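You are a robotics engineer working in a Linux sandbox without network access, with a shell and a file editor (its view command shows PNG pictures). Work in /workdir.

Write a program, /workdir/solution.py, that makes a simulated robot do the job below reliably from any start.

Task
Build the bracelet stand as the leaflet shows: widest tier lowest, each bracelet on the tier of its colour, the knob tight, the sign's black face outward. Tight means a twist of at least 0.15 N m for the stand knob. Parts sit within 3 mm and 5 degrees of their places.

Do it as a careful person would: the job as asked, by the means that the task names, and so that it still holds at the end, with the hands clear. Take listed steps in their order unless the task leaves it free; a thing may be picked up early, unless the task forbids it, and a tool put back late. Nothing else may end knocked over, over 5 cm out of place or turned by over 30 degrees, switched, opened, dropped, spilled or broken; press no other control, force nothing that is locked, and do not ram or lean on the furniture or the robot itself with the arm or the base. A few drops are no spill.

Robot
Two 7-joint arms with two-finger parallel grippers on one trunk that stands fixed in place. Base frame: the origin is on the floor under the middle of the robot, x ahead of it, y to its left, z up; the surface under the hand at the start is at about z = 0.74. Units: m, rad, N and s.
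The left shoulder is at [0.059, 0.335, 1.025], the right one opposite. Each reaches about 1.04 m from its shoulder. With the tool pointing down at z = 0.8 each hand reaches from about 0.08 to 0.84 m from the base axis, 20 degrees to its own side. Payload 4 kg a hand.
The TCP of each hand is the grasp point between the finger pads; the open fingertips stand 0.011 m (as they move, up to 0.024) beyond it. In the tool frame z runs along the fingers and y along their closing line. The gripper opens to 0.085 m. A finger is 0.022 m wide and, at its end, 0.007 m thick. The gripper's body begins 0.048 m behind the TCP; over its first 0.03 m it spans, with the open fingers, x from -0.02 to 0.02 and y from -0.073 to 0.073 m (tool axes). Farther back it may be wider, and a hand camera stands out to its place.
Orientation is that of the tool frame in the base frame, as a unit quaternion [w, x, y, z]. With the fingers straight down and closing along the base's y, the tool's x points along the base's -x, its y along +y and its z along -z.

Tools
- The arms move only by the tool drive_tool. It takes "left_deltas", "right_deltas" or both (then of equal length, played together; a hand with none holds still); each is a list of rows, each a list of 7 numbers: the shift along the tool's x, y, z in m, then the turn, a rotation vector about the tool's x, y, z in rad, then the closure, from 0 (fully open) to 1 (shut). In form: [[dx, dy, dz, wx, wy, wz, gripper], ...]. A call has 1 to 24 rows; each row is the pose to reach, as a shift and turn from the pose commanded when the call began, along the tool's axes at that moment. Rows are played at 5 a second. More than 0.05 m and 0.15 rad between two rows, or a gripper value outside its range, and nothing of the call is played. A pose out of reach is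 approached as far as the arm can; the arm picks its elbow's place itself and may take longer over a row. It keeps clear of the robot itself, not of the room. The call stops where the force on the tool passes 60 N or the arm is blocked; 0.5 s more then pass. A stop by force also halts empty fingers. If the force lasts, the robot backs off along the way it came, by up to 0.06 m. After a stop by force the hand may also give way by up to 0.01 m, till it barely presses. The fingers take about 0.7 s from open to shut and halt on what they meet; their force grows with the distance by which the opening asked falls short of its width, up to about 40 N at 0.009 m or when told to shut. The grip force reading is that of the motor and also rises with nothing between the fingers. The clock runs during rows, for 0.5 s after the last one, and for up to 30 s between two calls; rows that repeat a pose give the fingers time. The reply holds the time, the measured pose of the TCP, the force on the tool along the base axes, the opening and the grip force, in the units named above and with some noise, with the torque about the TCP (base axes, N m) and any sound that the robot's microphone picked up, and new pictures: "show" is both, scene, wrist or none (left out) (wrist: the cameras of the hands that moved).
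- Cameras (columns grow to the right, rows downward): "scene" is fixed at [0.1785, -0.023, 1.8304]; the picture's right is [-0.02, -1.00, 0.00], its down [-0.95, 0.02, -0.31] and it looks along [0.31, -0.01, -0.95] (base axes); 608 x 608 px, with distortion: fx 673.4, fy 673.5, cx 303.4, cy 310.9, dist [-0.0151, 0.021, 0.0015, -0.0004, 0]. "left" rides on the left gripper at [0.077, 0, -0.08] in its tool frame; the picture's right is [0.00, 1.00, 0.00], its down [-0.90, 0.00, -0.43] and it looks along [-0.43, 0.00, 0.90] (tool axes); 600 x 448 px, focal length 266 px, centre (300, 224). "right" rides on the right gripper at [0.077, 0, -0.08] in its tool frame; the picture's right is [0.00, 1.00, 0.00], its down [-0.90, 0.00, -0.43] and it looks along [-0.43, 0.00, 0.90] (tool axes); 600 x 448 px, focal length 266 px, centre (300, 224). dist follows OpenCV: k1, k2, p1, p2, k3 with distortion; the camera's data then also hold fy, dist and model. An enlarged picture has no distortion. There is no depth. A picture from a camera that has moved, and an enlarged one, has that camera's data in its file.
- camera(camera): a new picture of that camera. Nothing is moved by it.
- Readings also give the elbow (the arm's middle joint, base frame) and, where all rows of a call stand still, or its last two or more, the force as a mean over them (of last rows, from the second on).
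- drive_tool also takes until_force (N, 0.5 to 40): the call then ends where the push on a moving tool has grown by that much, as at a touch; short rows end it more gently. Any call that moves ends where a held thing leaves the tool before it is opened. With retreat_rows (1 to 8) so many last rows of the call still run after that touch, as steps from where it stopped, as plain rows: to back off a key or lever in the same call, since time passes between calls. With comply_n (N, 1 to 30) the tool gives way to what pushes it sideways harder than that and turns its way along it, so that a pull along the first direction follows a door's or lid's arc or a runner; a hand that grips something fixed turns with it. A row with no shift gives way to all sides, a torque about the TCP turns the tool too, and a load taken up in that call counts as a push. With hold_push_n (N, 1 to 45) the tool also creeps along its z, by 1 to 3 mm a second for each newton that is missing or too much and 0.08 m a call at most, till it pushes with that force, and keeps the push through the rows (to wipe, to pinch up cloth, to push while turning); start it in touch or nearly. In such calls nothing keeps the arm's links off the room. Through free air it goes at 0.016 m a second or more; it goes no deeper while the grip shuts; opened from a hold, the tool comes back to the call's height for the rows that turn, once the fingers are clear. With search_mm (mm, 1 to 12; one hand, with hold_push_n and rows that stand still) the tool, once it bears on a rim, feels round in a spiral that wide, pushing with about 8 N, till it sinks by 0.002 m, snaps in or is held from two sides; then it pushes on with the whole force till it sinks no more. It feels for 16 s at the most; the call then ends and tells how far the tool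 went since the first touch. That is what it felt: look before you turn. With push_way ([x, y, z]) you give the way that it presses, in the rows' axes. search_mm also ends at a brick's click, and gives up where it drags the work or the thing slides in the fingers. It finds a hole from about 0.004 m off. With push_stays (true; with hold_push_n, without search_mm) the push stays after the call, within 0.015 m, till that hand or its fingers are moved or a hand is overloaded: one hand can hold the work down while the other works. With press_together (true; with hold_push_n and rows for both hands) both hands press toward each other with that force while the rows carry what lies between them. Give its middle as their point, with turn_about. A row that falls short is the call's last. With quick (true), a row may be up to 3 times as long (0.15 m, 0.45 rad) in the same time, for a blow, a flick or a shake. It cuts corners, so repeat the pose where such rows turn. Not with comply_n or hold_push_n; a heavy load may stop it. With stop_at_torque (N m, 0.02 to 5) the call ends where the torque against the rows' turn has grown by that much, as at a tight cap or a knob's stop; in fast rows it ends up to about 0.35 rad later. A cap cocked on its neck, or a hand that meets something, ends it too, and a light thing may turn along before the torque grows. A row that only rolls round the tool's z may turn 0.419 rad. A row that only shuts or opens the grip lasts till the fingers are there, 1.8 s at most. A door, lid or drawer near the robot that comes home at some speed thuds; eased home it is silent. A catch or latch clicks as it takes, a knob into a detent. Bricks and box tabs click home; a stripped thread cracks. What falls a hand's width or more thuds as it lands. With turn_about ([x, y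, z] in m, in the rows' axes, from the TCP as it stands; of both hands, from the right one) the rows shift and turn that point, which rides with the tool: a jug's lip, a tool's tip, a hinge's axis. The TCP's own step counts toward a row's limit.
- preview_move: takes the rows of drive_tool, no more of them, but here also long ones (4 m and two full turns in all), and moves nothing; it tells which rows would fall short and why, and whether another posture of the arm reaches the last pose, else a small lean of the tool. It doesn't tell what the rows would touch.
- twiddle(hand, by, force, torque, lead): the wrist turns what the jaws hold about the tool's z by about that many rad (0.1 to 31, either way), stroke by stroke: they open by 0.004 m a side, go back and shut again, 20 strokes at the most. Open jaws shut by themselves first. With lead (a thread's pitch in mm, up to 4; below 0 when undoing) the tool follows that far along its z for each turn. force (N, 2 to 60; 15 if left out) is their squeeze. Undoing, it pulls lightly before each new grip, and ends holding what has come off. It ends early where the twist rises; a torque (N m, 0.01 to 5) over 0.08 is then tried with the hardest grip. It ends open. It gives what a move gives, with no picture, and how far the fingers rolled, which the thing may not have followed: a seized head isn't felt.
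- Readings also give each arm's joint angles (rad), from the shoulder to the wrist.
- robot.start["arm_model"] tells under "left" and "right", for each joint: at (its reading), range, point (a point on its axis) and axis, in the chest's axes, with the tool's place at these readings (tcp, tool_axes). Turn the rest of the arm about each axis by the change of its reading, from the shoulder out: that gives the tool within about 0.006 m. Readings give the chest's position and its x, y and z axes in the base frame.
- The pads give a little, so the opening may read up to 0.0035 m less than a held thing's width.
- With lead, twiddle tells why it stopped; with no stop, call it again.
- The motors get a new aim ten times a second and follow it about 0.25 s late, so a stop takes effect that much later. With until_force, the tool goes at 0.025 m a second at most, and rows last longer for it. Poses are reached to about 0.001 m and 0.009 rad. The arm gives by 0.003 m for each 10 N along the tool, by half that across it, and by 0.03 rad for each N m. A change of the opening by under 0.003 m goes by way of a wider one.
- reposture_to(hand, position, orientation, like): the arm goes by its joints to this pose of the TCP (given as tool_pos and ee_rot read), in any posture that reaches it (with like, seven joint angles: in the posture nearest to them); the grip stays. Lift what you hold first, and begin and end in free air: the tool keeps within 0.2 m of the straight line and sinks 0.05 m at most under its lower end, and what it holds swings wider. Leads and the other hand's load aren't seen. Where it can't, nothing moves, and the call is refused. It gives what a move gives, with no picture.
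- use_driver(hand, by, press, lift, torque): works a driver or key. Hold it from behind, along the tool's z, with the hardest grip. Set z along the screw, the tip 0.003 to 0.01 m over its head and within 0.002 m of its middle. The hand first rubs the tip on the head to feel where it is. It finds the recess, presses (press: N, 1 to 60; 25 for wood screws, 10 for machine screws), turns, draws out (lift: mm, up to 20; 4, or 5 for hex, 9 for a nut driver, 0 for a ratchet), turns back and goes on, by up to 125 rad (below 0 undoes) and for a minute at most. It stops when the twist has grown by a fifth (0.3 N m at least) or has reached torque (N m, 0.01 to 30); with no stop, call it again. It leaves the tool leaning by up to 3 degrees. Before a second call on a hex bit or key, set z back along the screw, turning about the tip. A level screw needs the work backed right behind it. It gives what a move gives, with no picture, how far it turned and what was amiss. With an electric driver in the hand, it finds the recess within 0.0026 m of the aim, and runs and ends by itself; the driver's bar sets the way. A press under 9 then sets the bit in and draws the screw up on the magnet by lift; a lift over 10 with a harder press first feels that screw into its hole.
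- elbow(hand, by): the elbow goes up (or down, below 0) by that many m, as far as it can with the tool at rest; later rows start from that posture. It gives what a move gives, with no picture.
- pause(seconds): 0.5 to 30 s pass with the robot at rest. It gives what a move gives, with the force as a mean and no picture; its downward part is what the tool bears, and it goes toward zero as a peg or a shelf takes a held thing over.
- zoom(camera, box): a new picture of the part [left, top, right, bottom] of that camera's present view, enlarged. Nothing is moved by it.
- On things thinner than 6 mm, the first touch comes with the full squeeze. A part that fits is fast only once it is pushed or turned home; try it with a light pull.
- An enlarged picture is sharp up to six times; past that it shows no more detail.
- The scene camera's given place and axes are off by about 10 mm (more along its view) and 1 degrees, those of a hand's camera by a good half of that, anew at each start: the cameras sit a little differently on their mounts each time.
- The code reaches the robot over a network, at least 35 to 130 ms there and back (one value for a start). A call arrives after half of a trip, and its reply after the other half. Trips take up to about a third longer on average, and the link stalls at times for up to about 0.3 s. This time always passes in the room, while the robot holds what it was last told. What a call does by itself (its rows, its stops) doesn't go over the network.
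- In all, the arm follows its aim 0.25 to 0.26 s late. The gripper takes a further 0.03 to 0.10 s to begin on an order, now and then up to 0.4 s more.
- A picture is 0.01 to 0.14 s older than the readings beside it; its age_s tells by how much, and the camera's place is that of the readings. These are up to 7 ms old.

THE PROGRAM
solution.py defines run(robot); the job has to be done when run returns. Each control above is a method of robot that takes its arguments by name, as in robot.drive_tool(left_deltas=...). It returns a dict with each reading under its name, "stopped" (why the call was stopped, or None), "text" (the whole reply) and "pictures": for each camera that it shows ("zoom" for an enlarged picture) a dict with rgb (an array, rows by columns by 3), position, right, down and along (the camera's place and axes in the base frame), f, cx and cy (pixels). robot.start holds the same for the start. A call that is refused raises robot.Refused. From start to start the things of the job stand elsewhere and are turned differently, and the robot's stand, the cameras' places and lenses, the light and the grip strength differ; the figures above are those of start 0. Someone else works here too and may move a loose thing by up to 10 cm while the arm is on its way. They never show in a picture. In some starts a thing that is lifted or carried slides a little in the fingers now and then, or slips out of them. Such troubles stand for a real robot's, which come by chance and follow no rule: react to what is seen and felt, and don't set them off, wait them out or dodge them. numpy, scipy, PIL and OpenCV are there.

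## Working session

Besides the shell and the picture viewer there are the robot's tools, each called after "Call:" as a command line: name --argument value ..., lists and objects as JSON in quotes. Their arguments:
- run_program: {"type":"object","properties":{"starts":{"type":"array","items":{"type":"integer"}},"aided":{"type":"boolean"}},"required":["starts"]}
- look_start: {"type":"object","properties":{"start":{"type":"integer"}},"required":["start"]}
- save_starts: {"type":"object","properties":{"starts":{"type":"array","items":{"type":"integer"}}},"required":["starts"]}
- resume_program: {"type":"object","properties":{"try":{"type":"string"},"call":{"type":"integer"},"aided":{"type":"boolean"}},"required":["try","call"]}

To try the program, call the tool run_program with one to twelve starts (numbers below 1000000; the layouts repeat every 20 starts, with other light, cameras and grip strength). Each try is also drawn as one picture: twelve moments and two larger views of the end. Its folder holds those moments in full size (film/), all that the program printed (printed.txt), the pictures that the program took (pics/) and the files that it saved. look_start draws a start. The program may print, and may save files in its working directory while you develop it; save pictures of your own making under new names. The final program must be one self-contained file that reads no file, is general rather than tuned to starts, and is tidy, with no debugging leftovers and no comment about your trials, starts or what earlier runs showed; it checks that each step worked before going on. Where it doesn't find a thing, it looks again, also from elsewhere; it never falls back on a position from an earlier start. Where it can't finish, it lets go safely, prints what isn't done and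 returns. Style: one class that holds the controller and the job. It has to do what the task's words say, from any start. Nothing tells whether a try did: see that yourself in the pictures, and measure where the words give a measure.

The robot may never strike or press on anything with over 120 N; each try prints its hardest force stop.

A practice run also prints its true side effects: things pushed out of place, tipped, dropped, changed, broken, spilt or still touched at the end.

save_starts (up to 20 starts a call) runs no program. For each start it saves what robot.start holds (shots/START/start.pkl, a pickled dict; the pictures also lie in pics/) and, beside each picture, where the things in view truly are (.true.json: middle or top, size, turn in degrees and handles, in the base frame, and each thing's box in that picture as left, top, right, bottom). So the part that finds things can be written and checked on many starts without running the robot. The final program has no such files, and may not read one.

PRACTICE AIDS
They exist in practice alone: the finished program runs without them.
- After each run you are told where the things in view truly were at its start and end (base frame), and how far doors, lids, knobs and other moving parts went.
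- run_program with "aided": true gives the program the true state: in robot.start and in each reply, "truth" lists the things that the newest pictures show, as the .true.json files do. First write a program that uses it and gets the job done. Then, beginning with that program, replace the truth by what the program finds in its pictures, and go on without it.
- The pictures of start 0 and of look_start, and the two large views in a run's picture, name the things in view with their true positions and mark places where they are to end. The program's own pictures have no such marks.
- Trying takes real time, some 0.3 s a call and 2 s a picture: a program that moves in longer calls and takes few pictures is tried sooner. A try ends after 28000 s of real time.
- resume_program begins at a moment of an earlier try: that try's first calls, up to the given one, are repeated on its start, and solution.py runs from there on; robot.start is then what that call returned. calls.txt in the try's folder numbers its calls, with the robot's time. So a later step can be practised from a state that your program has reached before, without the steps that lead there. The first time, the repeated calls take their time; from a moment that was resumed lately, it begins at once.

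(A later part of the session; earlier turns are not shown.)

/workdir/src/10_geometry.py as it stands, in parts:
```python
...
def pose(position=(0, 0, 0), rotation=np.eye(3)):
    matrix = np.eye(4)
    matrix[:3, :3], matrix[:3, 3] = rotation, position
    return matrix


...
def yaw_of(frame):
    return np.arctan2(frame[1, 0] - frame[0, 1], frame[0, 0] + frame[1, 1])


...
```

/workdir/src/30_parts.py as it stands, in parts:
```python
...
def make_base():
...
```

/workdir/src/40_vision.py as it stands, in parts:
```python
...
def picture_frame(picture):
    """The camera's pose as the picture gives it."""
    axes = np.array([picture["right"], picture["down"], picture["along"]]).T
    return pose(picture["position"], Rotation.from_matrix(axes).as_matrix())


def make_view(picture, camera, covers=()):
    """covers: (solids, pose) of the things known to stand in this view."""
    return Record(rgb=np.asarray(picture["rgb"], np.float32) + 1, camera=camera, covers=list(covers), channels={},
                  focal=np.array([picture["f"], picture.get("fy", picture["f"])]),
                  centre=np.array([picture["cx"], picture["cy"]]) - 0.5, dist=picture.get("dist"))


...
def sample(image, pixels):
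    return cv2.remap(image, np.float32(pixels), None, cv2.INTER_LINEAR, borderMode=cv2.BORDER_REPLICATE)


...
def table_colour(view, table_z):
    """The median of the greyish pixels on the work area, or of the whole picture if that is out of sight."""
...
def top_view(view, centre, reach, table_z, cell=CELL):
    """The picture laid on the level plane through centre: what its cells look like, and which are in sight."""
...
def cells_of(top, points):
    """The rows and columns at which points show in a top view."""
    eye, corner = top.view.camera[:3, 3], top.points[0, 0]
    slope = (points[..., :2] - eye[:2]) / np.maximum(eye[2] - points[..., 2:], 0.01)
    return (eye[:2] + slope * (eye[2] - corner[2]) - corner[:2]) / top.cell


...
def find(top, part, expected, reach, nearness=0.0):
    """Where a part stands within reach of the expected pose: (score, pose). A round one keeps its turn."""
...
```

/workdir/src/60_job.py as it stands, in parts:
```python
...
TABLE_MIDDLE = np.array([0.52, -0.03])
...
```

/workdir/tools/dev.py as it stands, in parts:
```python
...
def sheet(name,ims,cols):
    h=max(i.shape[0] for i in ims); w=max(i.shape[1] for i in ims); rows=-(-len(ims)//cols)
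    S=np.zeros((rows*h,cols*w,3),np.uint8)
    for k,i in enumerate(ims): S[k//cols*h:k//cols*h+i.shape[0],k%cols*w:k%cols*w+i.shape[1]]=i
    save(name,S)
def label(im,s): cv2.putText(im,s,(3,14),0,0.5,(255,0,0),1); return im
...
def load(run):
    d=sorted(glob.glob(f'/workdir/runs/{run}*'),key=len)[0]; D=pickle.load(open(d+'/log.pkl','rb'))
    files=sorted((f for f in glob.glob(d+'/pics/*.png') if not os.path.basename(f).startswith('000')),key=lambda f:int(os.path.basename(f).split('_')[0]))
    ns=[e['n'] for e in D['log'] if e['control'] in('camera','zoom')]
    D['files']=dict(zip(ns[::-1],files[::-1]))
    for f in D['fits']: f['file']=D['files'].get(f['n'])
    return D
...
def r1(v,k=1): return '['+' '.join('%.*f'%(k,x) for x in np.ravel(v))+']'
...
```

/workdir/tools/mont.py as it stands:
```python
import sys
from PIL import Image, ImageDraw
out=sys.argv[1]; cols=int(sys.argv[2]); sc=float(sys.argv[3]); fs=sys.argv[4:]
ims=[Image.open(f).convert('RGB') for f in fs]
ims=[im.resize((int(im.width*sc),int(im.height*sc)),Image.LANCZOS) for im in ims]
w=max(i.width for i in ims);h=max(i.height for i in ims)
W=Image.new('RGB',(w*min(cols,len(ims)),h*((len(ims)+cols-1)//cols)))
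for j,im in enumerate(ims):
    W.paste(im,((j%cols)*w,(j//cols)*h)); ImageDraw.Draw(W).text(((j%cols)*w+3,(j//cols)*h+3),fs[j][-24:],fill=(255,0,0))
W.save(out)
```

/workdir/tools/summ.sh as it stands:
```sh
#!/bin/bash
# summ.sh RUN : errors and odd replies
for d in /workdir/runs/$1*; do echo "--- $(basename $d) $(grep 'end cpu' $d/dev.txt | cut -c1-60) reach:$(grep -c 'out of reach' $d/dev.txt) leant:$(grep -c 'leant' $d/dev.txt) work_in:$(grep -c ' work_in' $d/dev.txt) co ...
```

```bash
cd /workdir && tools/summ.sh 029 && grep -v -E 'creep|grip|settle' runs/029_start356/dev.txt | sed -n '30,110p' | cut -c1-170
```

```text
--- 029_start204  500 1204.9 end cpu 215 real 2045 reach:1 leant:0 work_in:1 corr:0
--- 029_start206  517 1260.0 end cpu 214 real 2086 reach:1 leant:0 work_in:0 corr:1
--- 029_start220  605 1486.4 end cpu 284 real 2448 reach:0 leant:0 work_in:1 corr:0
--- 029_start311  616 1463.9 end cpu 300 real 2405 reach:0 leant:0 work_in:4 corr:1
--- 029_start318  913 1850.8 end cpu 429 real 2726 reach:3 leant:0 work_in:1 corr:1
 522 1119.3    heard: thud | stopped in row 13 (left hand): the held thing left the tool; the commanded pose i
 522 1119.3 !! play it slipped out of the fingers
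 558 1214.5 !! pick the fingers didn't close on it
 588 1286.4 !! plan_turning no hand can get at it
 616 1367.6 !! examine it can't be made out
 847 1701.1    heard: thud
 852 1707.2    twiddle says: fingers rolled: 0.0 | strokes: 0 | stopped: the jaws are shut, and hold nothing
 857 1710.2 !! inspect it doesn't show in its place
 886 1776.6 !! plan_turning no hand can get at it
 913 1850.8 !! plan_turning no hand can get at it
--- 029_start327  707 1780.1 end cpu 360 real 2753 reach:0 leant:0 work_in:3 corr:1
 114  289.6 !! handle it sits off its place
 388  894.5    heard: thud | stopped in row 15 (right hand): the held thing left the tool; the commanded pose 
 388  894.5 !! play it slipped out of the fingers
--- 029_start354  598 1538.8 end cpu 296 real 2446 reach:0 leant:0 work_in:3 corr:1
--- 029_start356  393  975.4 end cpu 246 real 1273 reach:4 leant:0 work_in:1 corr:1
 118  298.2 !! measure_stand the stand isn't where it was
 149  362.9 !! measure_stand the stand isn't where it was
 184  448.6 !! measure_stand the stand isn't where it was
 217  533.9 !! measure_stand the stand isn't where it was
 253  624.3 !! measure_stand the stand isn't where it was
 298  720.2 !! handle it sits off its place
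 385  947.8 !! measure_stand the stand isn't where it was
  46  116.3    fit teal tier pic 46 share 0.40 moved [-6.8 1.1 -3.4] err[-4.4 5.3 -3.4] yaw-10.0 tilt 0/0
  46  116.3    fit yellow tier pic 46 share 0.80 moved [-3.7 1.8 -8.6] err[-7.8 0.8 -8.6] yaw-18.0 tilt 0/0
  46  116.3    fit yellow tier pic 46 share 0.79 moved [-5.7 -4.2 -8.6] err[-7.8 0.8 -8.6] yaw-18.0 tilt 0/0
  48  129.0    adjust [4.00 1.99 -9.61] [0.12 0.22 -0.03] z 0.7492 px [0.32 0.23 0.09 0.11 0.33 0.51 0.27 0.26 0.19 0.06 0.13 0.15 0.27]
  48  129.0    adjust [4.00 1.99 -9.61] [0.12 0.22 -0.03] z 0.7492 px [0.32 0.23 0.09 0.11 0.33 0.51 0.27 0.26 0.19 0.06 0.13 0.15 0.27]
  58  147.8 scan off: [('base', 11), ('purple tier', 6), ('teal tier', 6), ('sign holder', 6), ('sign', 6), ('purple bracelet', 6), ('yellow bracelet', 7), ('white bracel
  61  160.8    fit teal tier pic 61 share 0.84 moved [1.4 5.4 -6.5] err[-2.6 2.4 -6.5] yaw-10.0 tilt 0/0
  61  160.8    fit teal tier pic 61 share 0.84 moved [1.4 -2.6 -6.5] err[-2.6 2.4 -6.5] yaw-10.0 tilt 0/0
  61  160.8    fit pink tier pic 61 share 0.99 moved [-0.1 0.6 -3.4] err[-3.1 -0.4 -3.4] yaw-32.0 tilt 0/0
  61  160.8    fit pink tier pic 61 share 0.99 moved [-0.1 -5.4 -3.4] err[-3.1 -0.4 -3.4] yaw-32.0 tilt 0/0
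  64  166.8    fit teal tier pic 64 share 0.95 moved [-1.3 -3.0 -3.1] err[-1.9 -0.5 -3.1] yaw-10.0 tilt 0/0
  64  166.8    fit teal tier pic 64 share 0.95 moved [0.7 -3.0 -3.1] err[-1.9 -0.5 -3.1] yaw-10.0 tilt 0/0
  67  172.7    fit teal tier pic 67 share 0.83 moved [-1.3 -3.2 -5.0] err[-3.2 0.2 -5.0] yaw-10.0 tilt 0/0
  67  172.7    fit teal tier pic 67 share 0.83 moved [-1.3 0.8 -5.0] err[-3.2 0.2 -5.0] yaw-10.0 tilt 0/0
  70  178.3    fit teal tier pic 70 share 0.89 moved [-0.5 2.0 -3.8] err[0.3 4.2 -3.8] yaw-10.0 tilt 0/0
  70  178.3    fit teal tier pic 70 share 0.89 moved [3.5 4.0 -3.9] err[0.3 4.2 -3.9] yaw-10.0 tilt 0/0
  70  178.3    fit pink tier pic 70 share 0.00 moved [0.0 0.0 0.0] err[56.9 85.6 0.0] yaw-32.0 tilt 0/0
  70  178.3    fit pink tier pic 70 share 0.00 moved [0.0 0.0 0.0] err[-3.1 -0.4 0.0] yaw-32.0 tilt 0/0
  73  183.9    fit teal tier pic 73 share 0.87 moved [1.9 -3.3 -4.6] err[0.2 0.9 -4.6] yaw-10.0 tilt 0/0
  73  183.9    fit teal tier pic 73 share 0.87 moved [-0.1 -3.3 -4.6] err[0.2 0.9 -4.6] yaw-10.0 tilt 0/0
  73  183.9    fit pink tier pic 73 share 0.90 moved [-4.2 -7.8 -7.3] err[-1.3 -2.2 -7.3] yaw-32.0 tilt 0/0
  73  183.9    fit pink tier pic 73 share 0.90 moved [1.7 -1.9 -7.4] err[-1.4 -2.3 -7.4] yaw-32.0 tilt 0/0
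  76  189.9    fit teal tier pic 76 share 0.91 moved [0.9 -0.7 -3.3] err[3.1 0.2 -3.3] yaw-10.0 tilt 0/0
  76  189.9    fit teal tier pic 76 share 0.91 moved [2.9 -0.7 -3.3] err[3.1 0.2 -3.3] yaw-10.0 tilt 0/0
  76  189.9    fit pink tier pic 76 share 0.96 moved [0.1 -0.5 -3.7] err[2.8 -0.7 -3.7] yaw-32.0 tilt 0/0
  76  189.9    fit pink tier pic 76 share 0.96 moved [4.1 1.4 -3.8] err[2.8 -0.8 -3.8] yaw-32.0 tilt 0/0
  79  196.1    fit teal tier pic 79 share 0.95 moved [0.0 1.8 -4.0] err[1.1 2.0 -4.0] yaw-10.0 tilt 0/0
  79  196.1    fit teal tier pic 79 share 0.95 moved [-2.0 1.8 -4.0] err[1.1 2.0 -4.0] yaw-10.0 tilt 0/0
  79  196.1    fit pink tier pic 79 share 0.94 moved [-2.9 -0.6 -5.7] err[-0.0 0.6 -5.7] yaw-32.0 tilt 0/0
  79  196.1    fit pink tier pic 79 share 0.94 moved [-2.8 1.4 -5.7] err[-0.0 0.7 -5.7] yaw-32.0 tilt 0/0
  81  207.8    adjust [0.06 1.01 -1.64] [-0.49 0.24 0.10] z 0.7490 px [0.18 0.41 0.14 0.35 0.18 0.48 0.19 0.28 0.39 0.43 0.13]
  81  207.8    adjust [0.06 1.01 -1.64] [-0.49 0.24 0.10] z 0.7490 px [0.18 0.41 0.14 0.35 0.18 0.48 0.19 0.28 0.39 0.43 0.13]
  81  207.8 ==== begin purple tier cpu 68 real 307
  91  226.2 scan off: [('base', None), ('knob', None)] clutter 13329
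 101  256.9 scan off: [('base', 17)] clutter 14251
 101  256.9 plan purple tier: right yaw -100 lean 12 seat 0
 106  277.0    fit purple tier pic 106 share 0.90 moved [1.1 -0.6 -0.1] err[0.1 0.4 -0.4] yaw+5.0 tilt 0/0
 106  277.0    fit purple tier pic 106 share 0.90 moved [1.1 -0.6 -0.1] err[0.1 0.4 -0.4] yaw+5.0 tilt 0/0
 107  277.0    fit purple tier pic 107 share 0.94 moved [0.1 -0.1 -0.1] err[0.2 0.3 -0.4] yaw+5.0 tilt 0/0
 107  277.0 measure purple tier err[0.2 0.3 -0.4] yaw-0.0 tilt 0/0
 107  277.0 plan purple tier: right yaw -115 lean 12 seat 0
 111  285.8    fit purple tier pic 111 share 0.99 moved [0.1 -0.0 -0.2] err[0.3 0.3 -0.6] yaw-0.0 tilt 0/0
 118  298.2    fit purple tier pic 118 share 0.95 moved [-0.1 0.0 -0.4] err[-0.4 -0.4 -0.7] yaw-0.2 tilt 0/0
 118  298.2 measure_held local [-4.0 -0.1 36.0] lean 0.1
 118  298.2    fit base pic 118 share 0.13 moved [-0.5 0.7 -0.0] err[-0.5 -16.3 -0.3] yaw+10.0 tilt 0/0
 118  298.2    fit base pic 118 share 0.15 moved [-2.2 -1.8 0.0] err[4.0 -9.3 -0.2] yaw+12.7 tilt 0/0
 118  298.2    fit base pic 118 share 0.06 moved [-1.9 -0.9 -0.0] err[7.5 -24.0 -0.2] yaw+12.4 tilt 0/0
 118  298.2    fit base pic 118 share 0.11 moved [1.6 0.9 -0.0] err[-7.9 -10.0 -0.3] yaw+12.1 tilt 0/0
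 118  298.2    fit base pic 118 share 0.05 moved [1.6 -0.2 -0.0] err[-4.6 -26.6 -0.3] yaw+12.3 tilt 0/0
 118  298.2 !! measure_stand the stand isn't where it was
 123  312.4 put_down purple tier at [350 -400 761] lean 0 tool lean 12
 125  316.0 ==== begin purple tier cpu 99 real 450
 135  333.2 scan off: [('base', 17)] clutter 13500
 135  333.2 plan purple tier: right yaw -58 lean 12 seat 0
 138  346.0    fit purple tier pic 138 share 0.92 moved [0.4 0.0 -0.1] err[-0.3 -0.2 -0.4] yaw-0.0 tilt 0/0
 138  346.0    fit purple tier pic 138 share 0.92 moved [0.4 0.0 -0.1] err[-0.3 -0.2 -0.4] yaw-0.0 tilt 0/0
 139  346.0    fit purple tier pic 139 share 0.95 moved [0.1 0.1 -0.0] err[-0.2 -0.1 -0.4] yaw-0.0 tilt 0/0
 139  346.0 measure purple tier err[-0.2 -0.1 -0.4] yaw+1.0 tilt 0/0
 139  346.0 plan purple tier: right yaw -177 lean 12 seat 90
 142  350.8    fit purple tier pic 142 share 0.99 moved [0.0 -0.0 -0.2] err[-0.2 -0.2 -0.6] yaw+1.0 tilt 0/0
 149  362.9    fit purple tier pic 149 share 0.93 moved [-0.0 -0.1 -0.6] err[0.0 0.4 -0.4] yaw+1.0 tilt 0/0
 149  362.9 measure_held local [4.8 0.1 35.0] lean 0.2
 149  362.9    fit base pic 149 share 0.17 moved [-0.3 0.5 0.0] err[-0.3 -16.5 -0.2] yaw+11.8 tilt 0/0
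 149  362.9    fit base pic 149 share 0.17 moved [-3.0 -0.2 0.0] err[3.2 -7.7 -0.2] yaw+12.1 tilt 0/0
 149  362.9    fit base pic 149 share 0.06 moved [-2.1 0.9 0.0] err[7.3 -22.3 -0.2] yaw+12.4 tilt 0/0
 149  362.9    fit base pic 149 share 0.11 moved [-0.3 0.8 0.0] err[-9.8 -10.0 -0.2] yaw+13.5 tilt 0/0
 149  362.9    fit base pic 149 share 0.03 moved [0.6 0.3 -0.0] err[-5.6 -26.2 -0.2] yaw+11.6 tilt 0/0
 149  362.9 !! measure_stand the stand isn't where it was
 154  378.3 put_down purple tier at [349 -400 761] lean 0 tool lean 12
 156  386.7 ==== begin purple tier cpu 114 real 539
 166  404.7 scan off: [('base', 17)] clutter 13097
 166  404.7 plan purple tier: left yaw 102 lean 24 seat 0
 171  424.4    fit purple tier pic 171 share 0.89 moved [0.1 -0.2 -0.1] err[0.2 0.2 -0.3] yaw+1.2 tilt 0/0
 171  424.4    fit purple tier pic 171 share 0.89 moved [0.1 -0.2 -0.1] err[0.2 0.2 -0.3] yaw+1.2 tilt 0/0
 172  424.4    fit purple tier pic 172 share 0.94 moved [0.2 -0.0 -0.1] err[0.4 0.2 -0.4] yaw+1.2 tilt 0/0
 172  424.4 measure purple tier err[0.4 0.2 -0.4] yaw-0.0 tilt 0/0
 172  424.4 plan purple tier: left yaw 111 lean 24 seat 0
 176  434.5    fit purple tier pic 176 share 0.85 moved [0.1 -0.3 -0.0] err[0.5 -0.1 -0.4] yaw-0.0 tilt 0/0
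 184  448.6    fit purple tier pic 184 share 0.98 moved [0.3 0.1 -0.1] err[0.3 -0.0 -0.1] yaw-0.8 tilt 0/0
 184  448.6 measure_held local [-9.6 -0.0 35.6] lean 0.5
 184  448.6    fit base pic 184 share 0.12 moved [0.1 1.9 -0.0] err[0.1 -15.1 -0.3] yaw+11.1 tilt 0/0
```

```bash
cd /workdir && ls runs/029_start356/pics | head -80 | tr '\n' ' '; grep -n -E 'camera|zoom' runs/029_start356/calls.txt | sed -n '1,40p' | cut -c1-80; grep ' scan ' runs/029_start356/dev.txt | cut -c1-200
```

```text
000_left.json 000_left.png 000_right.json 000_right.png 000_scene.json 000_scene.png 010_left.json 010_left.png 016_right.json 016_right.png 022_left.json 022_left.png 028_right.json 028_right.png 036_left.json 036_left.png 040_left.json 040_left.png 044_left.json 044_left.png 048_left.json 048_left.png 052_left.json 052_left.png 056_left.json 056_left.png 060_left.json 060_left.png 066_left.json 066_left.png 073_right.json 073_right.png 079_right.json 079_right.png 082_right.json 082_right.png 086_right.json 086_right.png 089_right.json 089_right.png 093_right.json 093_right.png 096_right.json 096_right.png 100_right.json 100_right.png 106_left.json 106_left.png 112_right.json 112_right.png 118_left.json 118_left.png 123_right.json 123_right.png 132_right.json 132_right.png 133_zoom.json 133_zoom.png 138_right.json 138_right.png 145_right.json 145_right.png 157_left.json 157_left.png 162_right.json 162_right.png 168_right.json 168_right.png 169_zoom.json 169_zoom.png 172_right.json 172_right.png 179_right.json 179_right.png 191_left.json 191_left.png 196_right.json 196_right.png 204_left.json 204_left.png 7:7 16.0 s camera
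12:12 24.8 s camera
17:17 48.4 s camera
22:22 57.1 s camera
28:28 79.4 s camera
31:31 85.6 s camera
34:34 92.4 s camera
37:37 98.8 s camera
40:40 104.4 s camera
43:43 110.8 s camera
46:46 116.4 s camera
51:51 135.1 s camera
56:56 144.2 s camera
61:61 160.8 s camera
64:64 166.8 s camera
67:67 172.7 s camera
70:70 178.4 s camera
73:73 183.9 s camera
76:76 190.0 s camera
79:79 196.2 s camera
84:84 213.4 s camera
89:89 222.4 s camera
94:94 244.4 s camera
99:99 253.1 s camera
106:106 277.0 s camera
107:107 277.8 s zoom
111:111 285.9 s camera
118:118 298.3 s camera
128:128 320.9 s camera
133:133 329.6 s camera
138:138 346.1 s camera
139:139 346.6 s zoom
142:142 350.9 s camera
149:149 363.0 s camera
159:159 391.8 s camera
164:164 400.8 s camera
171:171 424.5 s camera
172:172 425.1 s zoom
176:176 434.6 s camera
184:184 448.6 s camera
  14   28.3 scan off: [('base', None), ('purple tier', 11), ('yellow tier', 7), ('sign holder', 6), ('sign', 6), ('purple bracelet', 6), ('teal bracelet', 12), ('yellow bracelet', 7), ('pink bracelet'
  24   60.9 scan off: [('base', 11), ('purple tier', 11), ('yellow tier', 7), ('sign holder', 6), ('sign', 6), ('purple bracelet', 6), ('teal bracelet', 12), ('yellow bracelet', 7), ('pink bracelet', 
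  58  147.8 scan off: [('base', 11), ('purple tier', 6), ('teal tier', 6), ('sign holder', 6), ('sign', 6), ('purple bracelet', 6), ('yellow bracelet', 7), ('white bracelet', 8)] clutter 13463
  91  226.2 scan off: [('base', None), ('knob', None)] clutter 13329
 101  256.9 scan off: [('base', 17)] clutter 14251
 135  333.2 scan off: [('base', 17)] clutter 13500
 166  404.7 scan off: [('base', 17)] clutter 13097
 202  498.1 scan off: [('base', 17)] clutter 12930
 235  579.8 scan off: [('base', 17)] clutter 12834
 271  671.4 scan off: [] clutter 13864
 310  745.9 scan off: [] clutter 14295
 351  859.8 scan off: [('base', 23)] clutter 13184
```

```bash
cd /workdir && python3 tools/mont.py /tmp/s.png 2 1 runs/029_start356/pics/{106_left,112_right,118_left,123_right}.png
```

```text
(no output)
```

View /tmp/s.png

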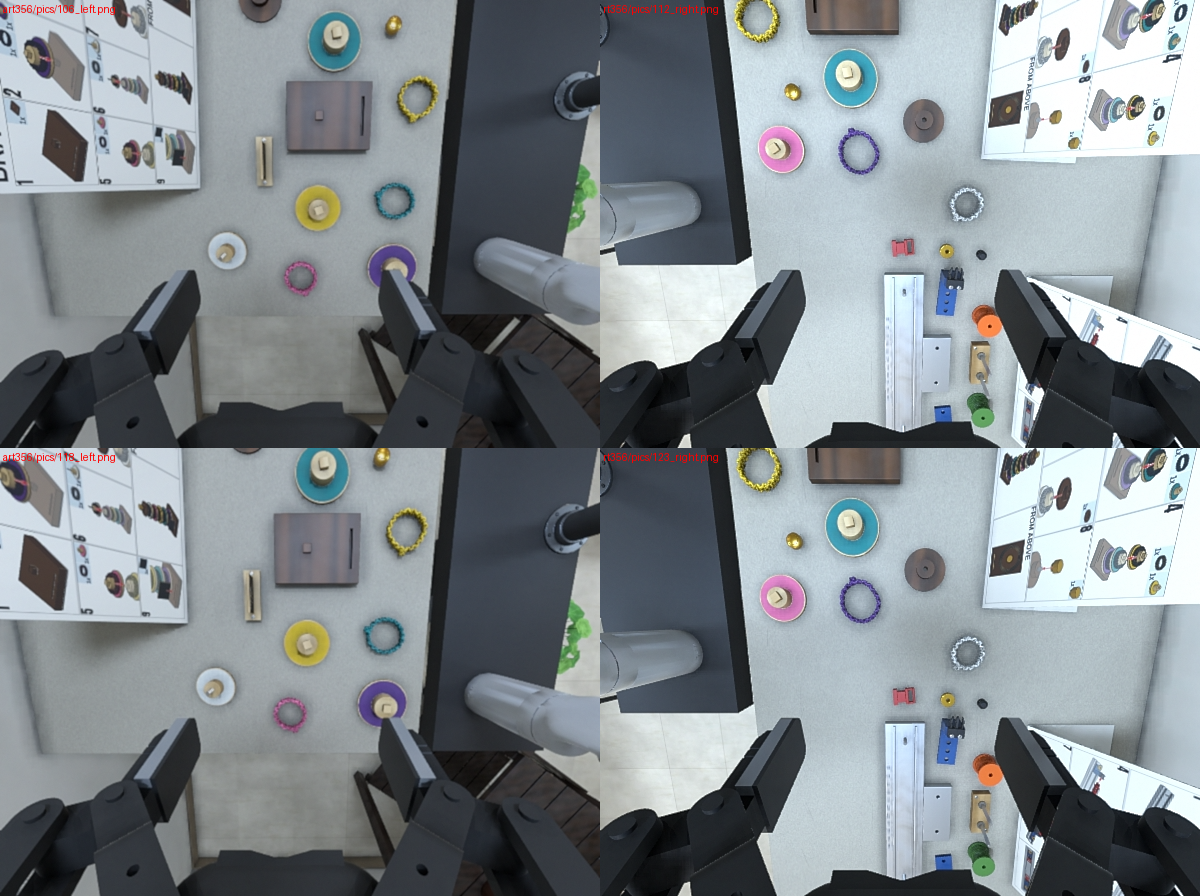

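```bash
cd /workdir && cat > /tmp/w.py <<'E'
exec(open('/workdir/tools/dev.py').read())
ims=[]
for d,f in [('029_start356','106_left'),('029_start356','118_left'),('029_start356','123_right'),('029_start354','010_left'),('029_start354','016_right'),('029_start311','010_left'),('029_start311','016_right'),('029_start220','010_left')]:
    g=glob.glob(f'/workdir/runs/{d}/pics/{f}.json') or sorted(glob.glob(f'/workdir/runs/{d}/pics/*_{f[4:]}.json'))[1:]
    p=json.load(open(g[0])); p['rgb']=cv2.imread(g[0][:-4]+'png')[...,::-1]
    c={'356':(0.44,0.04),'354':(0.51,-0.1),'311':(0.4,-0.11),'220':(0.456,-0.063)}[d[-3:]]
    v=make_view(p,picture_frame(p)); top=top_view(v,np.r_[TABLE_MIDDLE,0.752],0.66,0.749); B=make_base()
    sc,fr=find(top,B,pose((*TABLE_MIDDLE,0.749)),0.6,0.5)
    r,k=np.int32(cells_of(top,np.r_[c,0.773])); w=np.s_[r-70:r+70,k-70:k+70]
    rgb=sample(v.rgb/np.float32(table_colour(v,0.749)),top.pixels)
    h,s,val=cv2.split(cv2.cvtColor(rgb[r-25:r+25,k-20:k+20].copy(),cv2.COLOR_RGB2HSV))
    print(d,f,'%.2f'%sc,r1(fr[:2,3]*1e3,0),'%.0f'%np.degrees(yaw_of(fr)),'hue',r1(np.percentile((h+180)%360-180,(10,50,90)),0),'sat',r1(np.percentile(s,(10,50,90)),2),'val',r1(np.percentile(val,(10,50,90)),2))
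    a=np.uint8(np.clip(rgb[w]*170,0,255)); b=np.uint8(np.dstack([top.maps['walnut'][w]*255]*3))
    ims.append(label(cv2.resize(np.vstack([a,b]),None,fx=1.4,fy=1.4),'%s %.2f'%(d[-3:],sc)))
sheet('/tmp/s.png',ims,8)
E
python3 /tmp/w.py
```

```text
029_start356 106_left 0.37 [462 52] 0 hue [-103 -49 -18] sat [0.06 0.08 0.10] val [0.72 0.76 0.82]
029_start356 118_left 0.35 [462 54] 0 hue [-100 -52 -21] sat [0.06 0.08 0.09] val [0.72 0.76 0.82]
029_start356 123_right 0.41 [454 18] 6 hue [13 18 21] sat [0.17 0.27 0.32] val [0.53 0.58 0.67]
029_start354 010_left 0.38 [522 -102] -96 hue [-83 -26 -5] sat [0.05 0.07 0.10] val [0.68 0.75 0.82]
029_start354 016_right 0.82 [526 -116] -6 hue [10 17 20] sat [0.15 0.24 0.31] val [0.54 0.61 0.69]
029_start311 010_left 0.56 [418 -98] 0 hue [-77 -10 7] sat [0.05 0.09 0.13] val [0.68 0.73 0.79]
029_start311 016_right 0.81 [420 -116] -6 hue [10 18 20] sat [0.14 0.24 0.31] val [0.58 0.66 0.74]
029_start220 010_left 0.38 [476 -50] 0 hue [-94 -30 -6] sat [0.05 0.07 0.09] val [0.75 0.80 0.86]
```

View /tmp/s.png

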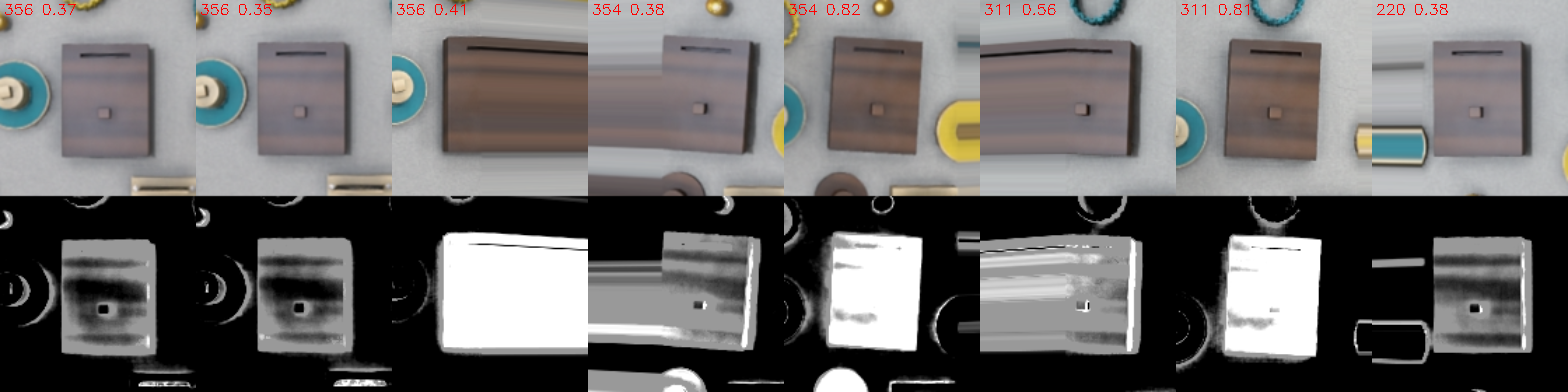

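```bash
cd /workdir && awk '$1>=505' runs/029_start318/dev.txt | grep -v -E 'creep|settle|touch_down' | cut -c1-175 | head -120; grep ' scan ' runs/029_start{220,311,354,327}/dev.txt | grep base | cut -c1-130
```

```text
 509 1086.1 scan off: [] clutter 15230
 509 1086.1 plan knob: left yaw 10 lean 0 seat 60
 513 1102.6    fit knob pic 513 share 0.68 moved [-0.1 1.1 -0.0] err[-0.1 0.1 -0.1] yaw+2.0 tilt 0/0
 513 1102.6    fit knob pic 513 share 0.68 moved [-0.1 1.1 -0.0] err[-0.1 0.1 -0.1] yaw+2.0 tilt 0/0
 514 1102.6    fit knob pic 514 share 0.93 moved [0.4 0.1 -0.0] err[0.3 0.2 -0.1] yaw+2.0 tilt 0/0
 514 1102.6 measure knob err[0.3 0.2 -0.1] yaw+2.0 tilt 0/0
 514 1102.6 plan knob: left yaw 10 lean 0 seat 60
 517 1108.8    fit knob pic 517 share 0.67 moved [0.4 0.3 -0.0] err[0.7 0.5 -0.1] yaw+2.0 tilt 0/0
 520 1113.8 grip left [609.9 75.7 768.8] w27.4 F[0.6 -0.6 0.1] gf 38
 522 1119.3    drive_tool says: heard: thud | stopped in row 13 (left hand): the held thing left the tool; the commanded pose is now the measured one
 522 1119.3 !! play it slipped out of the fingers
 524 1125.6 ==== begin knob cpu 263 real 1570
 534 1143.6 scan off: [('knob', 363)] clutter 15077
 534 1143.6    whereabouts 0.51 [425 -31 935]
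 534 1143.6    whereabouts 0.27 [465 -77 774]
 550 1182.2    fit knob pic 538 share 0.00 moved [0.0 0.0 0.0] err[130.9 -115.1 247.8] yaw+3.0 tilt 0/52
 550 1182.2    fit knob pic 538 share 0.06 moved [-0.1 -0.7 0.2] err[122.6 -106.0 287.7] yaw+2.4 tilt 114/52
 550 1182.2    fit knob pic 538 share 0.19 moved [0.9 3.1 0.2] err[126.4 -103.8 287.3] yaw-0.6 tilt 125/52
 550 1182.2    fit knob pic 538 share 0.00 moved [0.0 0.0 0.0] err[115.6 -103.8 273.3] yaw-3.9 tilt 65/52
 550 1182.2    fit knob pic 538 share 0.00 moved [0.0 0.0 0.0] err[167.4 -127.6 285.1] yaw+5.4 tilt 124/52
 550 1182.2 examine knob lost True at [422 -66 1011] lean 124 TRUE err [172.9 -134.4 258.3] tilt 52
 550 1182.2 plan_turning knob: right yaw -54 lean 21 width 28 -> rest 22
 553 1207.9    fit knob pic 553 share 0.17 moved [0.6 0.0 0.5] err[168.0 -127.5 285.7] yaw+5.4 tilt 124/52
 556 1212.6 grip right [425.8 -74.3 1025.9] w11.1 F[0.0 0.5 -0.6] gf 0
 557 1213.5 grip right [425.8 -74.3 1025.9] w21.3 F[-0.1 0.6 0.0] gf 0
 558 1214.5 !! pick the fingers didn't close on it
 560 1219.0 ==== begin knob cpu 296 real 1695
 570 1236.6 scan off: [('knob', 354)] clutter 15420
 570 1236.6    whereabouts 0.52 [440 -6 773]
 570 1236.6    whereabouts 0.28 [458 -86 805]
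 587 1277.7    drive_tool says: left hand out of reach, approached as far as the arm can: row 5 (row 5: joint 6 at its end (1 is at the shoulder); short by 0.006 m and 0.0 rad
 588 1286.4    fit knob pic 575 share 0.00 moved [0.0 0.0 0.0] err[145.9 -119.4 -4.0] yaw+3.0 tilt 0/52
 588 1286.4    fit knob pic 575 share 0.00 moved [0.0 0.0 0.0] err[172.0 -103.7 91.2] yaw-2.6 tilt 108/52
 588 1286.4    fit knob pic 575 share 0.00 moved [0.0 0.0 0.0] err[173.6 -101.2 85.6] yaw-0.2 tilt 86/52
 588 1286.4    fit knob pic 575 share 0.00 moved [0.0 0.0 0.0] err[125.4 -148.8 -26.9] yaw+3.0 tilt 37/52
 588 1286.4    fit knob pic 575 share 0.00 moved [0.0 0.0 0.0] err[118.1 -148.8 -27.6] yaw-1.9 tilt 30/52
 588 1286.4 examine knob lost True at [420 -46 820] lean 108 TRUE err [171.1 -113.7 66.9] tilt 52
 588 1286.4 !! plan_turning no hand can get at it
 588 1286.4 ==== begin knob cpu 323 real 1799
 598 1320.0 scan off: [('knob', 220)] clutter 15919
 598 1320.0    whereabouts 0.64 [440 -6 773]
 598 1320.0    whereabouts 0.21 [458 -88 805]
 615 1358.9    drive_tool says: left hand out of reach, approached as far as the arm can: row 5 (row 5: joint 6 at its end (1 is at the shoulder); short by 0.007 m and 0.0 rad
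 616 1367.6    fit knob pic 603 share 0.00 moved [0.0 0.0 0.0] err[146.1 -118.7 -4.0] yaw+3.0 tilt 0/52
 616 1367.6    fit knob pic 603 share 0.00 moved [0.0 0.0 0.0] err[125.6 -148.1 -26.9] yaw+3.0 tilt 37/52
 616 1367.6    fit knob pic 603 share 0.00 moved [0.0 0.0 0.0] err[118.3 -148.1 -27.6] yaw-1.9 tilt 30/52
 616 1367.6    fit knob pic 603 share 0.00 moved [0.0 0.0 0.0] err[123.6 -148.3 -27.6] yaw-1.9 tilt 30/52
 616 1367.6    fit knob pic 603 share 0.00 moved [0.0 0.0 0.0] err[126.4 -143.9 -27.6] yaw-1.9 tilt 30/52
 616 1367.6 !! examine it can't be made out
 616 1367.6 ==== begin knob cpu 347 real 1902
 626 1398.2 scan off: [('knob', 8)] clutter 15306
 626 1398.2 plan knob: right yaw -170 lean 0 seat 60
 630 1416.1    fit knob pic 630 share 0.58 moved [1.1 1.2 -0.0] err[0.1 1.2 8.1] yaw+3.0 tilt 0/52
 630 1416.1    fit knob pic 630 share 0.58 moved [1.1 1.2 -0.0] err[0.1 1.2 8.1] yaw+3.0 tilt 0/52
 631 1416.1    fit knob pic 631 share 0.48 moved [-0.8 -0.5 0.0] err[-0.7 0.8 8.1] yaw+3.0 tilt 0/52
 631 1416.1 measure knob err[-0.7 0.8 8.1] yaw+3.0 tilt 0/52
 631 1416.1 plan knob: right yaw -170 lean 0 seat 60
 635 1426.1    fit knob pic 635 share 0.55 moved [-0.3 -0.1 -0.0] err[-1.0 0.7 8.1] yaw+3.0 tilt 0/52
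 638 1431.0 grip right [248.1 69.0 769.7] w28.5 F[0.2 0.4 -0.4] gf 38
 642 1438.0    fit knob pic 642 share 0.49 moved [-0.5 -1.1 0.3] err[-1.7 -2.1 8.2] yaw+0.7 tilt 0/54
 642 1438.0 measure_held local [0.1 0.0 29.6] lean 0.2
 642 1438.0    fit base pic 642 share 0.79 moved [0.9 0.4 0.0] err[1.0 0.5 0.1] yaw+0.5 tilt 0/0
 642 1438.0    fit base pic 642 share 0.06 moved [-0.6 -2.1 -0.0] err[7.4 6.1 0.1] yaw+1.4 tilt 0/0
 642 1438.0    fit base pic 642 share 0.05 moved [-1.8 1.5 -0.0] err[6.5 -6.3 0.1] yaw-0.4 tilt 0/0
 642 1438.0    fit base pic 642 share 0.18 moved [2.7 -2.8 -0.0] err[-5.3 5.2 0.1] yaw+0.7 tilt 0/0
 642 1438.0    fit base pic 642 share 0.13 moved [2.5 2.1 -0.0] err[-5.3 -5.9 0.1] yaw+0.2 tilt 0/0
 642 1438.0    fit top disc pic 642 share 0.91 moved [-1.8 -0.3 -0.1] err[0.3 0.2 0.0] yaw+0.5 tilt 0/0
 704 1517.5 start_thread False off [2.4 1.7 9.0]
 709 1523.7    fit knob pic 709 share 0.51 moved [-0.8 -1.5 -0.5] err[-1.4 -2.3 6.0] yaw-1.5 tilt 0/57
 709 1523.7 measure_held local [0.1 0.0 29.6] lean 0.1
 709 1523.7    fit base pic 709 share 0.78 moved [1.9 0.4 0.0] err[1.2 0.6 0.1] yaw+0.5 tilt 0/0
 709 1523.7    fit base pic 709 share 0.57 moved [-6.0 -3.2 0.0] err[1.2 5.1 0.0] yaw+0.5 tilt 0/0
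 709 1523.7    fit base pic 709 share 0.54 moved [-6.1 1.9 -0.0] err[1.3 -5.8 0.0] yaw+0.5 tilt 0/0
 709 1523.7    fit base pic 709 share 0.29 moved [-4.0 -3.3 0.0] err[-12.8 4.9 0.0] yaw+0.4 tilt 0/0
 709 1523.7    fit base pic 709 share 0.25 moved [-4.0 2.3 0.0] err[-12.7 -5.6 0.0] yaw+0.5 tilt 0/0
 709 1523.7    fit top disc pic 709 share 0.95 moved [-1.4 0.1 -0.1] err[-0.2 -0.3 -0.0] yaw+0.5 tilt 0/0
 776 1609.0 start_thread False off [2.5 1.8 9.1]
 781 1615.2    fit knob pic 781 share 0.62 moved [-0.8 -1.4 -0.4] err[-1.9 -2.1 5.9] yaw-1.6 tilt 0/57
 781 1615.2 measure_held local [0.1 0.0 29.6] lean 0.1
 781 1615.2    fit base pic 781 share 0.78 moved [1.1 -0.4 0.0] err[0.9 -0.0 -0.0] yaw-0.7 tilt 0/0
 781 1615.2    fit base pic 781 share 0.56 moved [-6.8 -3.8 0.0] err[0.9 4.7 -0.0] yaw-0.7 tilt 0/0
 781 1615.2    fit base pic 781 share 0.52 moved [-6.9 1.8 0.0] err[1.0 -5.8 -0.0] yaw-0.7 tilt 0/0
 781 1615.2    fit base pic 781 share 0.18 moved [2.7 -3.5 -0.0] err[-5.6 4.8 -0.0] yaw-0.4 tilt 0/0
 781 1615.2    fit base pic 781 share 0.14 moved [2.6 1.8 -0.0] err[-5.6 -5.9 -0.0] yaw-0.7 tilt 0/0
 781 1615.2    fit top disc pic 781 share 0.95 moved [-1.0 0.5 -0.1] err[-0.1 -0.2 -0.1] yaw+0.3 tilt 0/0
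 846 1700.1 start_thread True off [-1.7 -0.2 4.2]
 847 1701.1    drive_tool says: heard: thud
 847 1701.1 grip right [418.0 -52.0 980.7] w38.8 F[-0.6 -0.6 0.0] gf 0
 852 1707.2    twiddle says: fingers rolled: 0.0 | strokes: 0 | stopped: the jaws are shut, and hold nothing
 853 1708.2 grip right [420.7 -51.3 981.6] w10.0 F[0.2 -0.1 0.5] gf 0
 857 1710.2    fit knob pic 857 share 0.00 moved [0.0 0.0 0.0] err[-101.1 13.8 206.9] yaw+0.3 tilt 0/180
 857 1710.2 !! inspect it doesn't show in its place
 859 1720.6 ==== begin knob cpu 379 real 2514
 869 1738.8 scan off: [('knob', 230)] clutter 15430
 869 1738.8    whereabouts 0.60 [445 -5 805]
 869 1738.8    whereabouts 0.37 [523 -63 740]
 886 1776.6    fit knob pic 874 share 0.00 moved [0.0 0.0 0.0] err[-115.6 15.3 37.5] yaw-0.0 tilt 0/180
 886 1776.6    fit knob pic 874 share 0.00 moved [0.0 0.0 0.0] err[-109.1 1.0 55.6] yaw-1.7 tilt 127/180
 886 1776.6    fit knob pic 874 share 0.00 moved [0.0 0.0 0.0] err[-116.0 -4.7 49.6] yaw+1.3 tilt 148/180
 886 1776.6    fit knob pic 874 share 0.00 moved [0.0 0.0 0.0] err[-120.7 17.4 34.6] yaw+3.5 tilt 55/180
 886 1776.6    fit knob pic 874 share 0.00 moved [0.0 0.0 0.0] err[-109.4 17.0 39.8] yaw-2.0 tilt 61/180
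 886 1776.6 examine knob lost True at [406 -59 789] lean 127 TRUE err [-116.0 5.8 39.3] tilt 180
 886 1776.6 !! plan_turning no hand can get at it
 886 1776.6 ==== begin knob cpu 403 real 2620
 896 1807.5 scan off: [('knob', 122)] clutter 15104
 896 1807.5    whereabouts 0.57 [438 -3 773]
 896 1807.5    whereabouts 0.40 [522 -63 740]
 912 1842.7    drive_tool says: right hand out of reach, approached as far as the arm can: row 5 (row 5: joint 6 at its end (1 is at the shoulder); short by 0.01 m and 0.035 r
 913 1850.8    fit knob pic 901 share 0.00 moved [0.0 0.0 0.0] err[-129.0 16.8 -12.2] yaw-0.0 tilt 0/180
 913 1850.8    fit knob pic 901 share 0.00 moved [0.0 0.0 0.0] err[-95.7 14.4 76.6] yaw+4.9 tilt 104/180
 913 1850.8    fit knob pic 901 share 0.00 moved [0.0 0.0 0.0] err[-104.9 24.2 70.7] yaw-2.8 tilt 88/180
 913 1850.8    fit knob pic 901 share 0.00 moved [0.0 0.0 0.0] err[-149.6 -12.6 -35.1] yaw-0.0 tilt 37/180
 913 1850.8    fit knob pic 901 share 0.00 moved [0.0 0.0 0.0] err[-156.8 -12.6 -35.8] yaw-4.9 tilt 30/180
 913 1850.8 examine knob lost True at [417 -51 811] lean 88 TRUE err [-105.4 13.7 61.0] tilt 180
 913 1850.8 !! plan_turning no hand can get at it
 913 1850.8 end cpu 429 real 2726
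runs/029_start354/dev.txt:  14   40.2 scan off: [('base', 13), ('purple tier', 15), ('teal tier', 8), ('yellow tier', 14), ('white
runs/029_start354/dev.txt:  47  131.9 scan off: [('base', 13), ('teal tier', 8), ('yellow tier', 10), ('sign holder', 8), ('sign',
```

```bash
cd /workdir && awk '$1>=85 && $1<=150' runs/029_start327/dev.txt | grep -v -E 'settle' | cut -c1-165 | head -60; grep -h adjust runs/029_start*/dev.txt | awk 'NR%2==0' | cut -c1-75; ls exp tools; ls runs/*/cases.pkl
```

```text
  88  238.9    fit purple tier pic 88 share 0.93 moved [0.6 -0.6 -0.1] err[0.6 -0.6 -0.3] yaw-14.0 tilt 0/0
  88  238.9    fit purple tier pic 88 share 0.93 moved [0.6 -0.6 -0.1] err[0.6 -0.6 -0.3] yaw-14.0 tilt 0/0
  89  238.9    fit purple tier pic 89 share 0.96 moved [-0.0 0.1 0.1] err[0.6 -0.5 -0.1] yaw-14.0 tilt 0/0
  89  238.9 measure purple tier err[0.6 -0.5 -0.1] yaw+0.3 tilt 0/0
  89  238.9 plan purple tier: right yaw -16 lean 0 seat 0
  92  244.0    fit purple tier pic 92 share 0.99 moved [-0.3 -0.1 -0.1] err[0.3 -0.6 -0.3] yaw+0.3 tilt 0/0
  93  246.1 creep False right [353.6 184.9 796.0] w68.4 F[1.4 0.6 -0.7]
  94  248.0 creep False right [352.3 185.7 773.3] w68.4 F[-0.7 -0.3 -0.7]
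  95  249.3 grip right [352.9 184.8 773.2] w47.2 F[0.2 -0.5 0.0] gf 40
  96  251.3 creep False right [352.4 185.8 798.6] w47.2 F[0.1 -0.1 -0.5]
  99  256.7    fit purple tier pic 99 share 0.99 moved [-0.5 0.0 -0.6] err[-0.2 -0.4 0.6] yaw+0.3 tilt 0/0
  99  256.7 measure_held local [0.8 -0.3 33.5] lean 0.1
  99  256.7    fit base pic 99 share 0.77 moved [-0.3 4.2 0.1] err[0.7 0.2 -0.1] yaw+0.1 tilt 0/0
  99  256.7    fit base pic 99 share 0.83 moved [-4.3 -3.8 0.0] err[4.7 0.2 -0.1] yaw+0.1 tilt 0/0
  99  256.7    fit base pic 99 share 0.12 moved [-3.8 -0.5 -0.0] err[5.2 -12.5 -0.2] yaw+0.8 tilt 0/0
  99  256.7    fit base pic 99 share 0.62 moved [0.6 -3.9 0.1] err[-6.4 0.1 -0.1] yaw+0.1 tilt 0/0
  99  256.7    fit base pic 99 share 0.02 moved [-0.2 0.1 0.0] err[-7.2 -11.9 -0.1] yaw+0.1 tilt 0/0
 101  262.7 creep False right [417.9 -100.0 809.9] w47.2 F[0.0 -0.2 -0.9]
 102  264.2 creep True right [418.0 -100.5 807.3] w47.2 F[-0.7 0.1 0.8]
 106  279.7    drive_tool says: the right tool went since the first touch: [-0.0056, -0.0015, -0.0099] | stopped in row 3 (right hand): it sank and bears again, or i
 107  280.8 creep True right [413.9 -100.4 797.4] w47.2 F[-0.1 0.4 0.0]
 107  280.8 work_in True off [-4.6 -0.3 0.0]
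 107  280.8 set_down True off [-4.6 -0.3 0.0]
 108  282.6    drive_tool says: stopped in row 6 (right hand): the torque grew by the amount asked; the commanded pose is now the measured one
 109  283.7 align 0
 110  284.7 grip right [413.7 -100.2 797.4] w67.0 F[0.5 -0.8 -0.3] gf 0
 114  289.6    fit purple tier pic 114 share 1.00 moved [-0.2 -0.0 -0.6] err[0.1 -0.1 -0.7] yaw-0.1 tilt 0/0
 114  289.6 inspect == purple tier False 1.54 seen [-4.6 -0.3 -0.6] [0.2 -0.1 -0.3] TRUE off seat [-0.0 0.0 0.0] yaw 0 tilt 0; base [413 -100]
 114  289.6 !! handle it sits off its place
 116  296.4 ==== begin purple tier cpu 77 real 409
 126  315.7 scan off: [] clutter 19558
 126  315.7 plan_turning purple tier: left yaw 10 lean 12 width 49 -> rest 1
 130  333.1    fit purple tier pic 130 share 0.99 moved [0.1 0.3 0.2] err[0.2 0.2 -0.5] yaw-0.1 tilt 0/0
 131  335.3 creep False left [416.4 -99.9 820.4] w68.3 F[0.3 -0.5 -0.7]
 132  337.1 creep False left [415.6 -99.7 798.1] w68.3 F[-0.1 0.1 -0.8]
 133  338.4 grip left [415.8 -99.7 798.6] w47.2 F[0.5 0.1 -0.1] gf 40
 134  340.6 creep False left [416.7 -99.2 823.7] w47.2 F[-0.3 0.1 -0.8]
 136  348.1 creep True left [353.0 210.1 774.7] w47.2 F[0.2 -0.2 0.6]
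 137  349.2 grip left [353.0 210.2 774.7] w67.1 F[0.9 -0.6 -0.3] gf 0
 138  350.2 put_down purple tier at [350 210 761] lean 0 tool lean 12
 150  374.2 scan off: [] clutter 18478
 150  374.2 plan purple tier: left yaw 30 lean 12 seat 0
  30   88.0    adjust [1.81 -6.88 1.25] [0.38 -0.27 -0.32] z 0.7487 px [0.3
  55  149.4    adjust [-2.83 0.69 6.35] [-0.50 -0.21 0.17] z 0.7491 px [0.5
  29   89.6    adjust [3.49 2.54 -6.82] [-0.08 -0.74 0.48] z 0.7491 px [0.0
  57  157.0    adjust [0.98 3.92 2.67] [-0.22 -0.00 0.19] z 0.7491 px [0.24
  59  159.1    adjust [-0.80 -5.52 -14.31] [0.54 -0.18 0.73] z 0.7491 px [0
  37   98.6    adjust [0.60 -3.34 -1.38] [0.34 -0.36 0.03] z 0.7490 px [0.2
  70  177.3    adjust [0.80 -1.77 4.08] [0.10 0.52 -0.01] z 0.7490 px [0.74
  38   99.7    adjust [-7.80 3.40 -0.31] [0.45 -0.20 0.56] z 0.7494 px [0.3
  71  177.0    adjust [3.58 -2.85 10.97] [0.26 -0.27 -0.05] z 0.7491 px [0.
  38  102.9    adjust [-9.11 -7.02 10.09] [0.27 -0.67 0.86] z 0.7492 px [0.
  71  180.0    adjust [-0.61 3.15 10.74] [0.20 -0.78 -0.45] z 0.7491 px [0.
  38  105.0    adjust [1.37 -3.40 -4.93] [-0.34 -0.12 -0.27] z 0.7492 px [0
  74  195.7    adjust [1.90 5.53 -5.87] [-0.22 -0.17 -0.27] z 0.7491 px [0.
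  37  111.7    adjust [-2.18 -3.10 -2.42] [1.18 0.19 -0.33] z 0.7487 px [0.
  70  196.2    adjust [1.85 -0.91 -5.38] [0.51 0.04 0.09] z 0.7487 px [0.30
  48  129.0    adjust [4.00 1.99 -9.61] [0.12 0.22 -0.03] z 0.7492 px [0.32
  81  207.8    adjust [0.06 1.01 -1.64] [-0.49 0.24 0.10] z 0.7490 px [0.18
exp:
drops.py
drops2.py
knob.py
overlook.py
short.py
tier.py

tools:
build.sh
cases.py
dev.py
ed.py
events.py
explib.py
geo.py
mont.py
parkedtest.py
plancheck.py
show.py
summ.sh
surveytest.py
views.py
yaw.py
runs/020_start200/cases.pkl
runs/020_start201/cases.pkl
runs/020_start202/cases.pkl
runs/020_start203/cases.pkl
runs/020_start205/cases.pkl
runs/020_start207/cases.pkl
runs/020_start208/cases.pkl
runs/020_start209/cases.pkl
runs/020_start210/cases.pkl
runs/020_start211/cases.pkl
runs/020_start213/cases.pkl
runs/020_start214/cases.pkl
```

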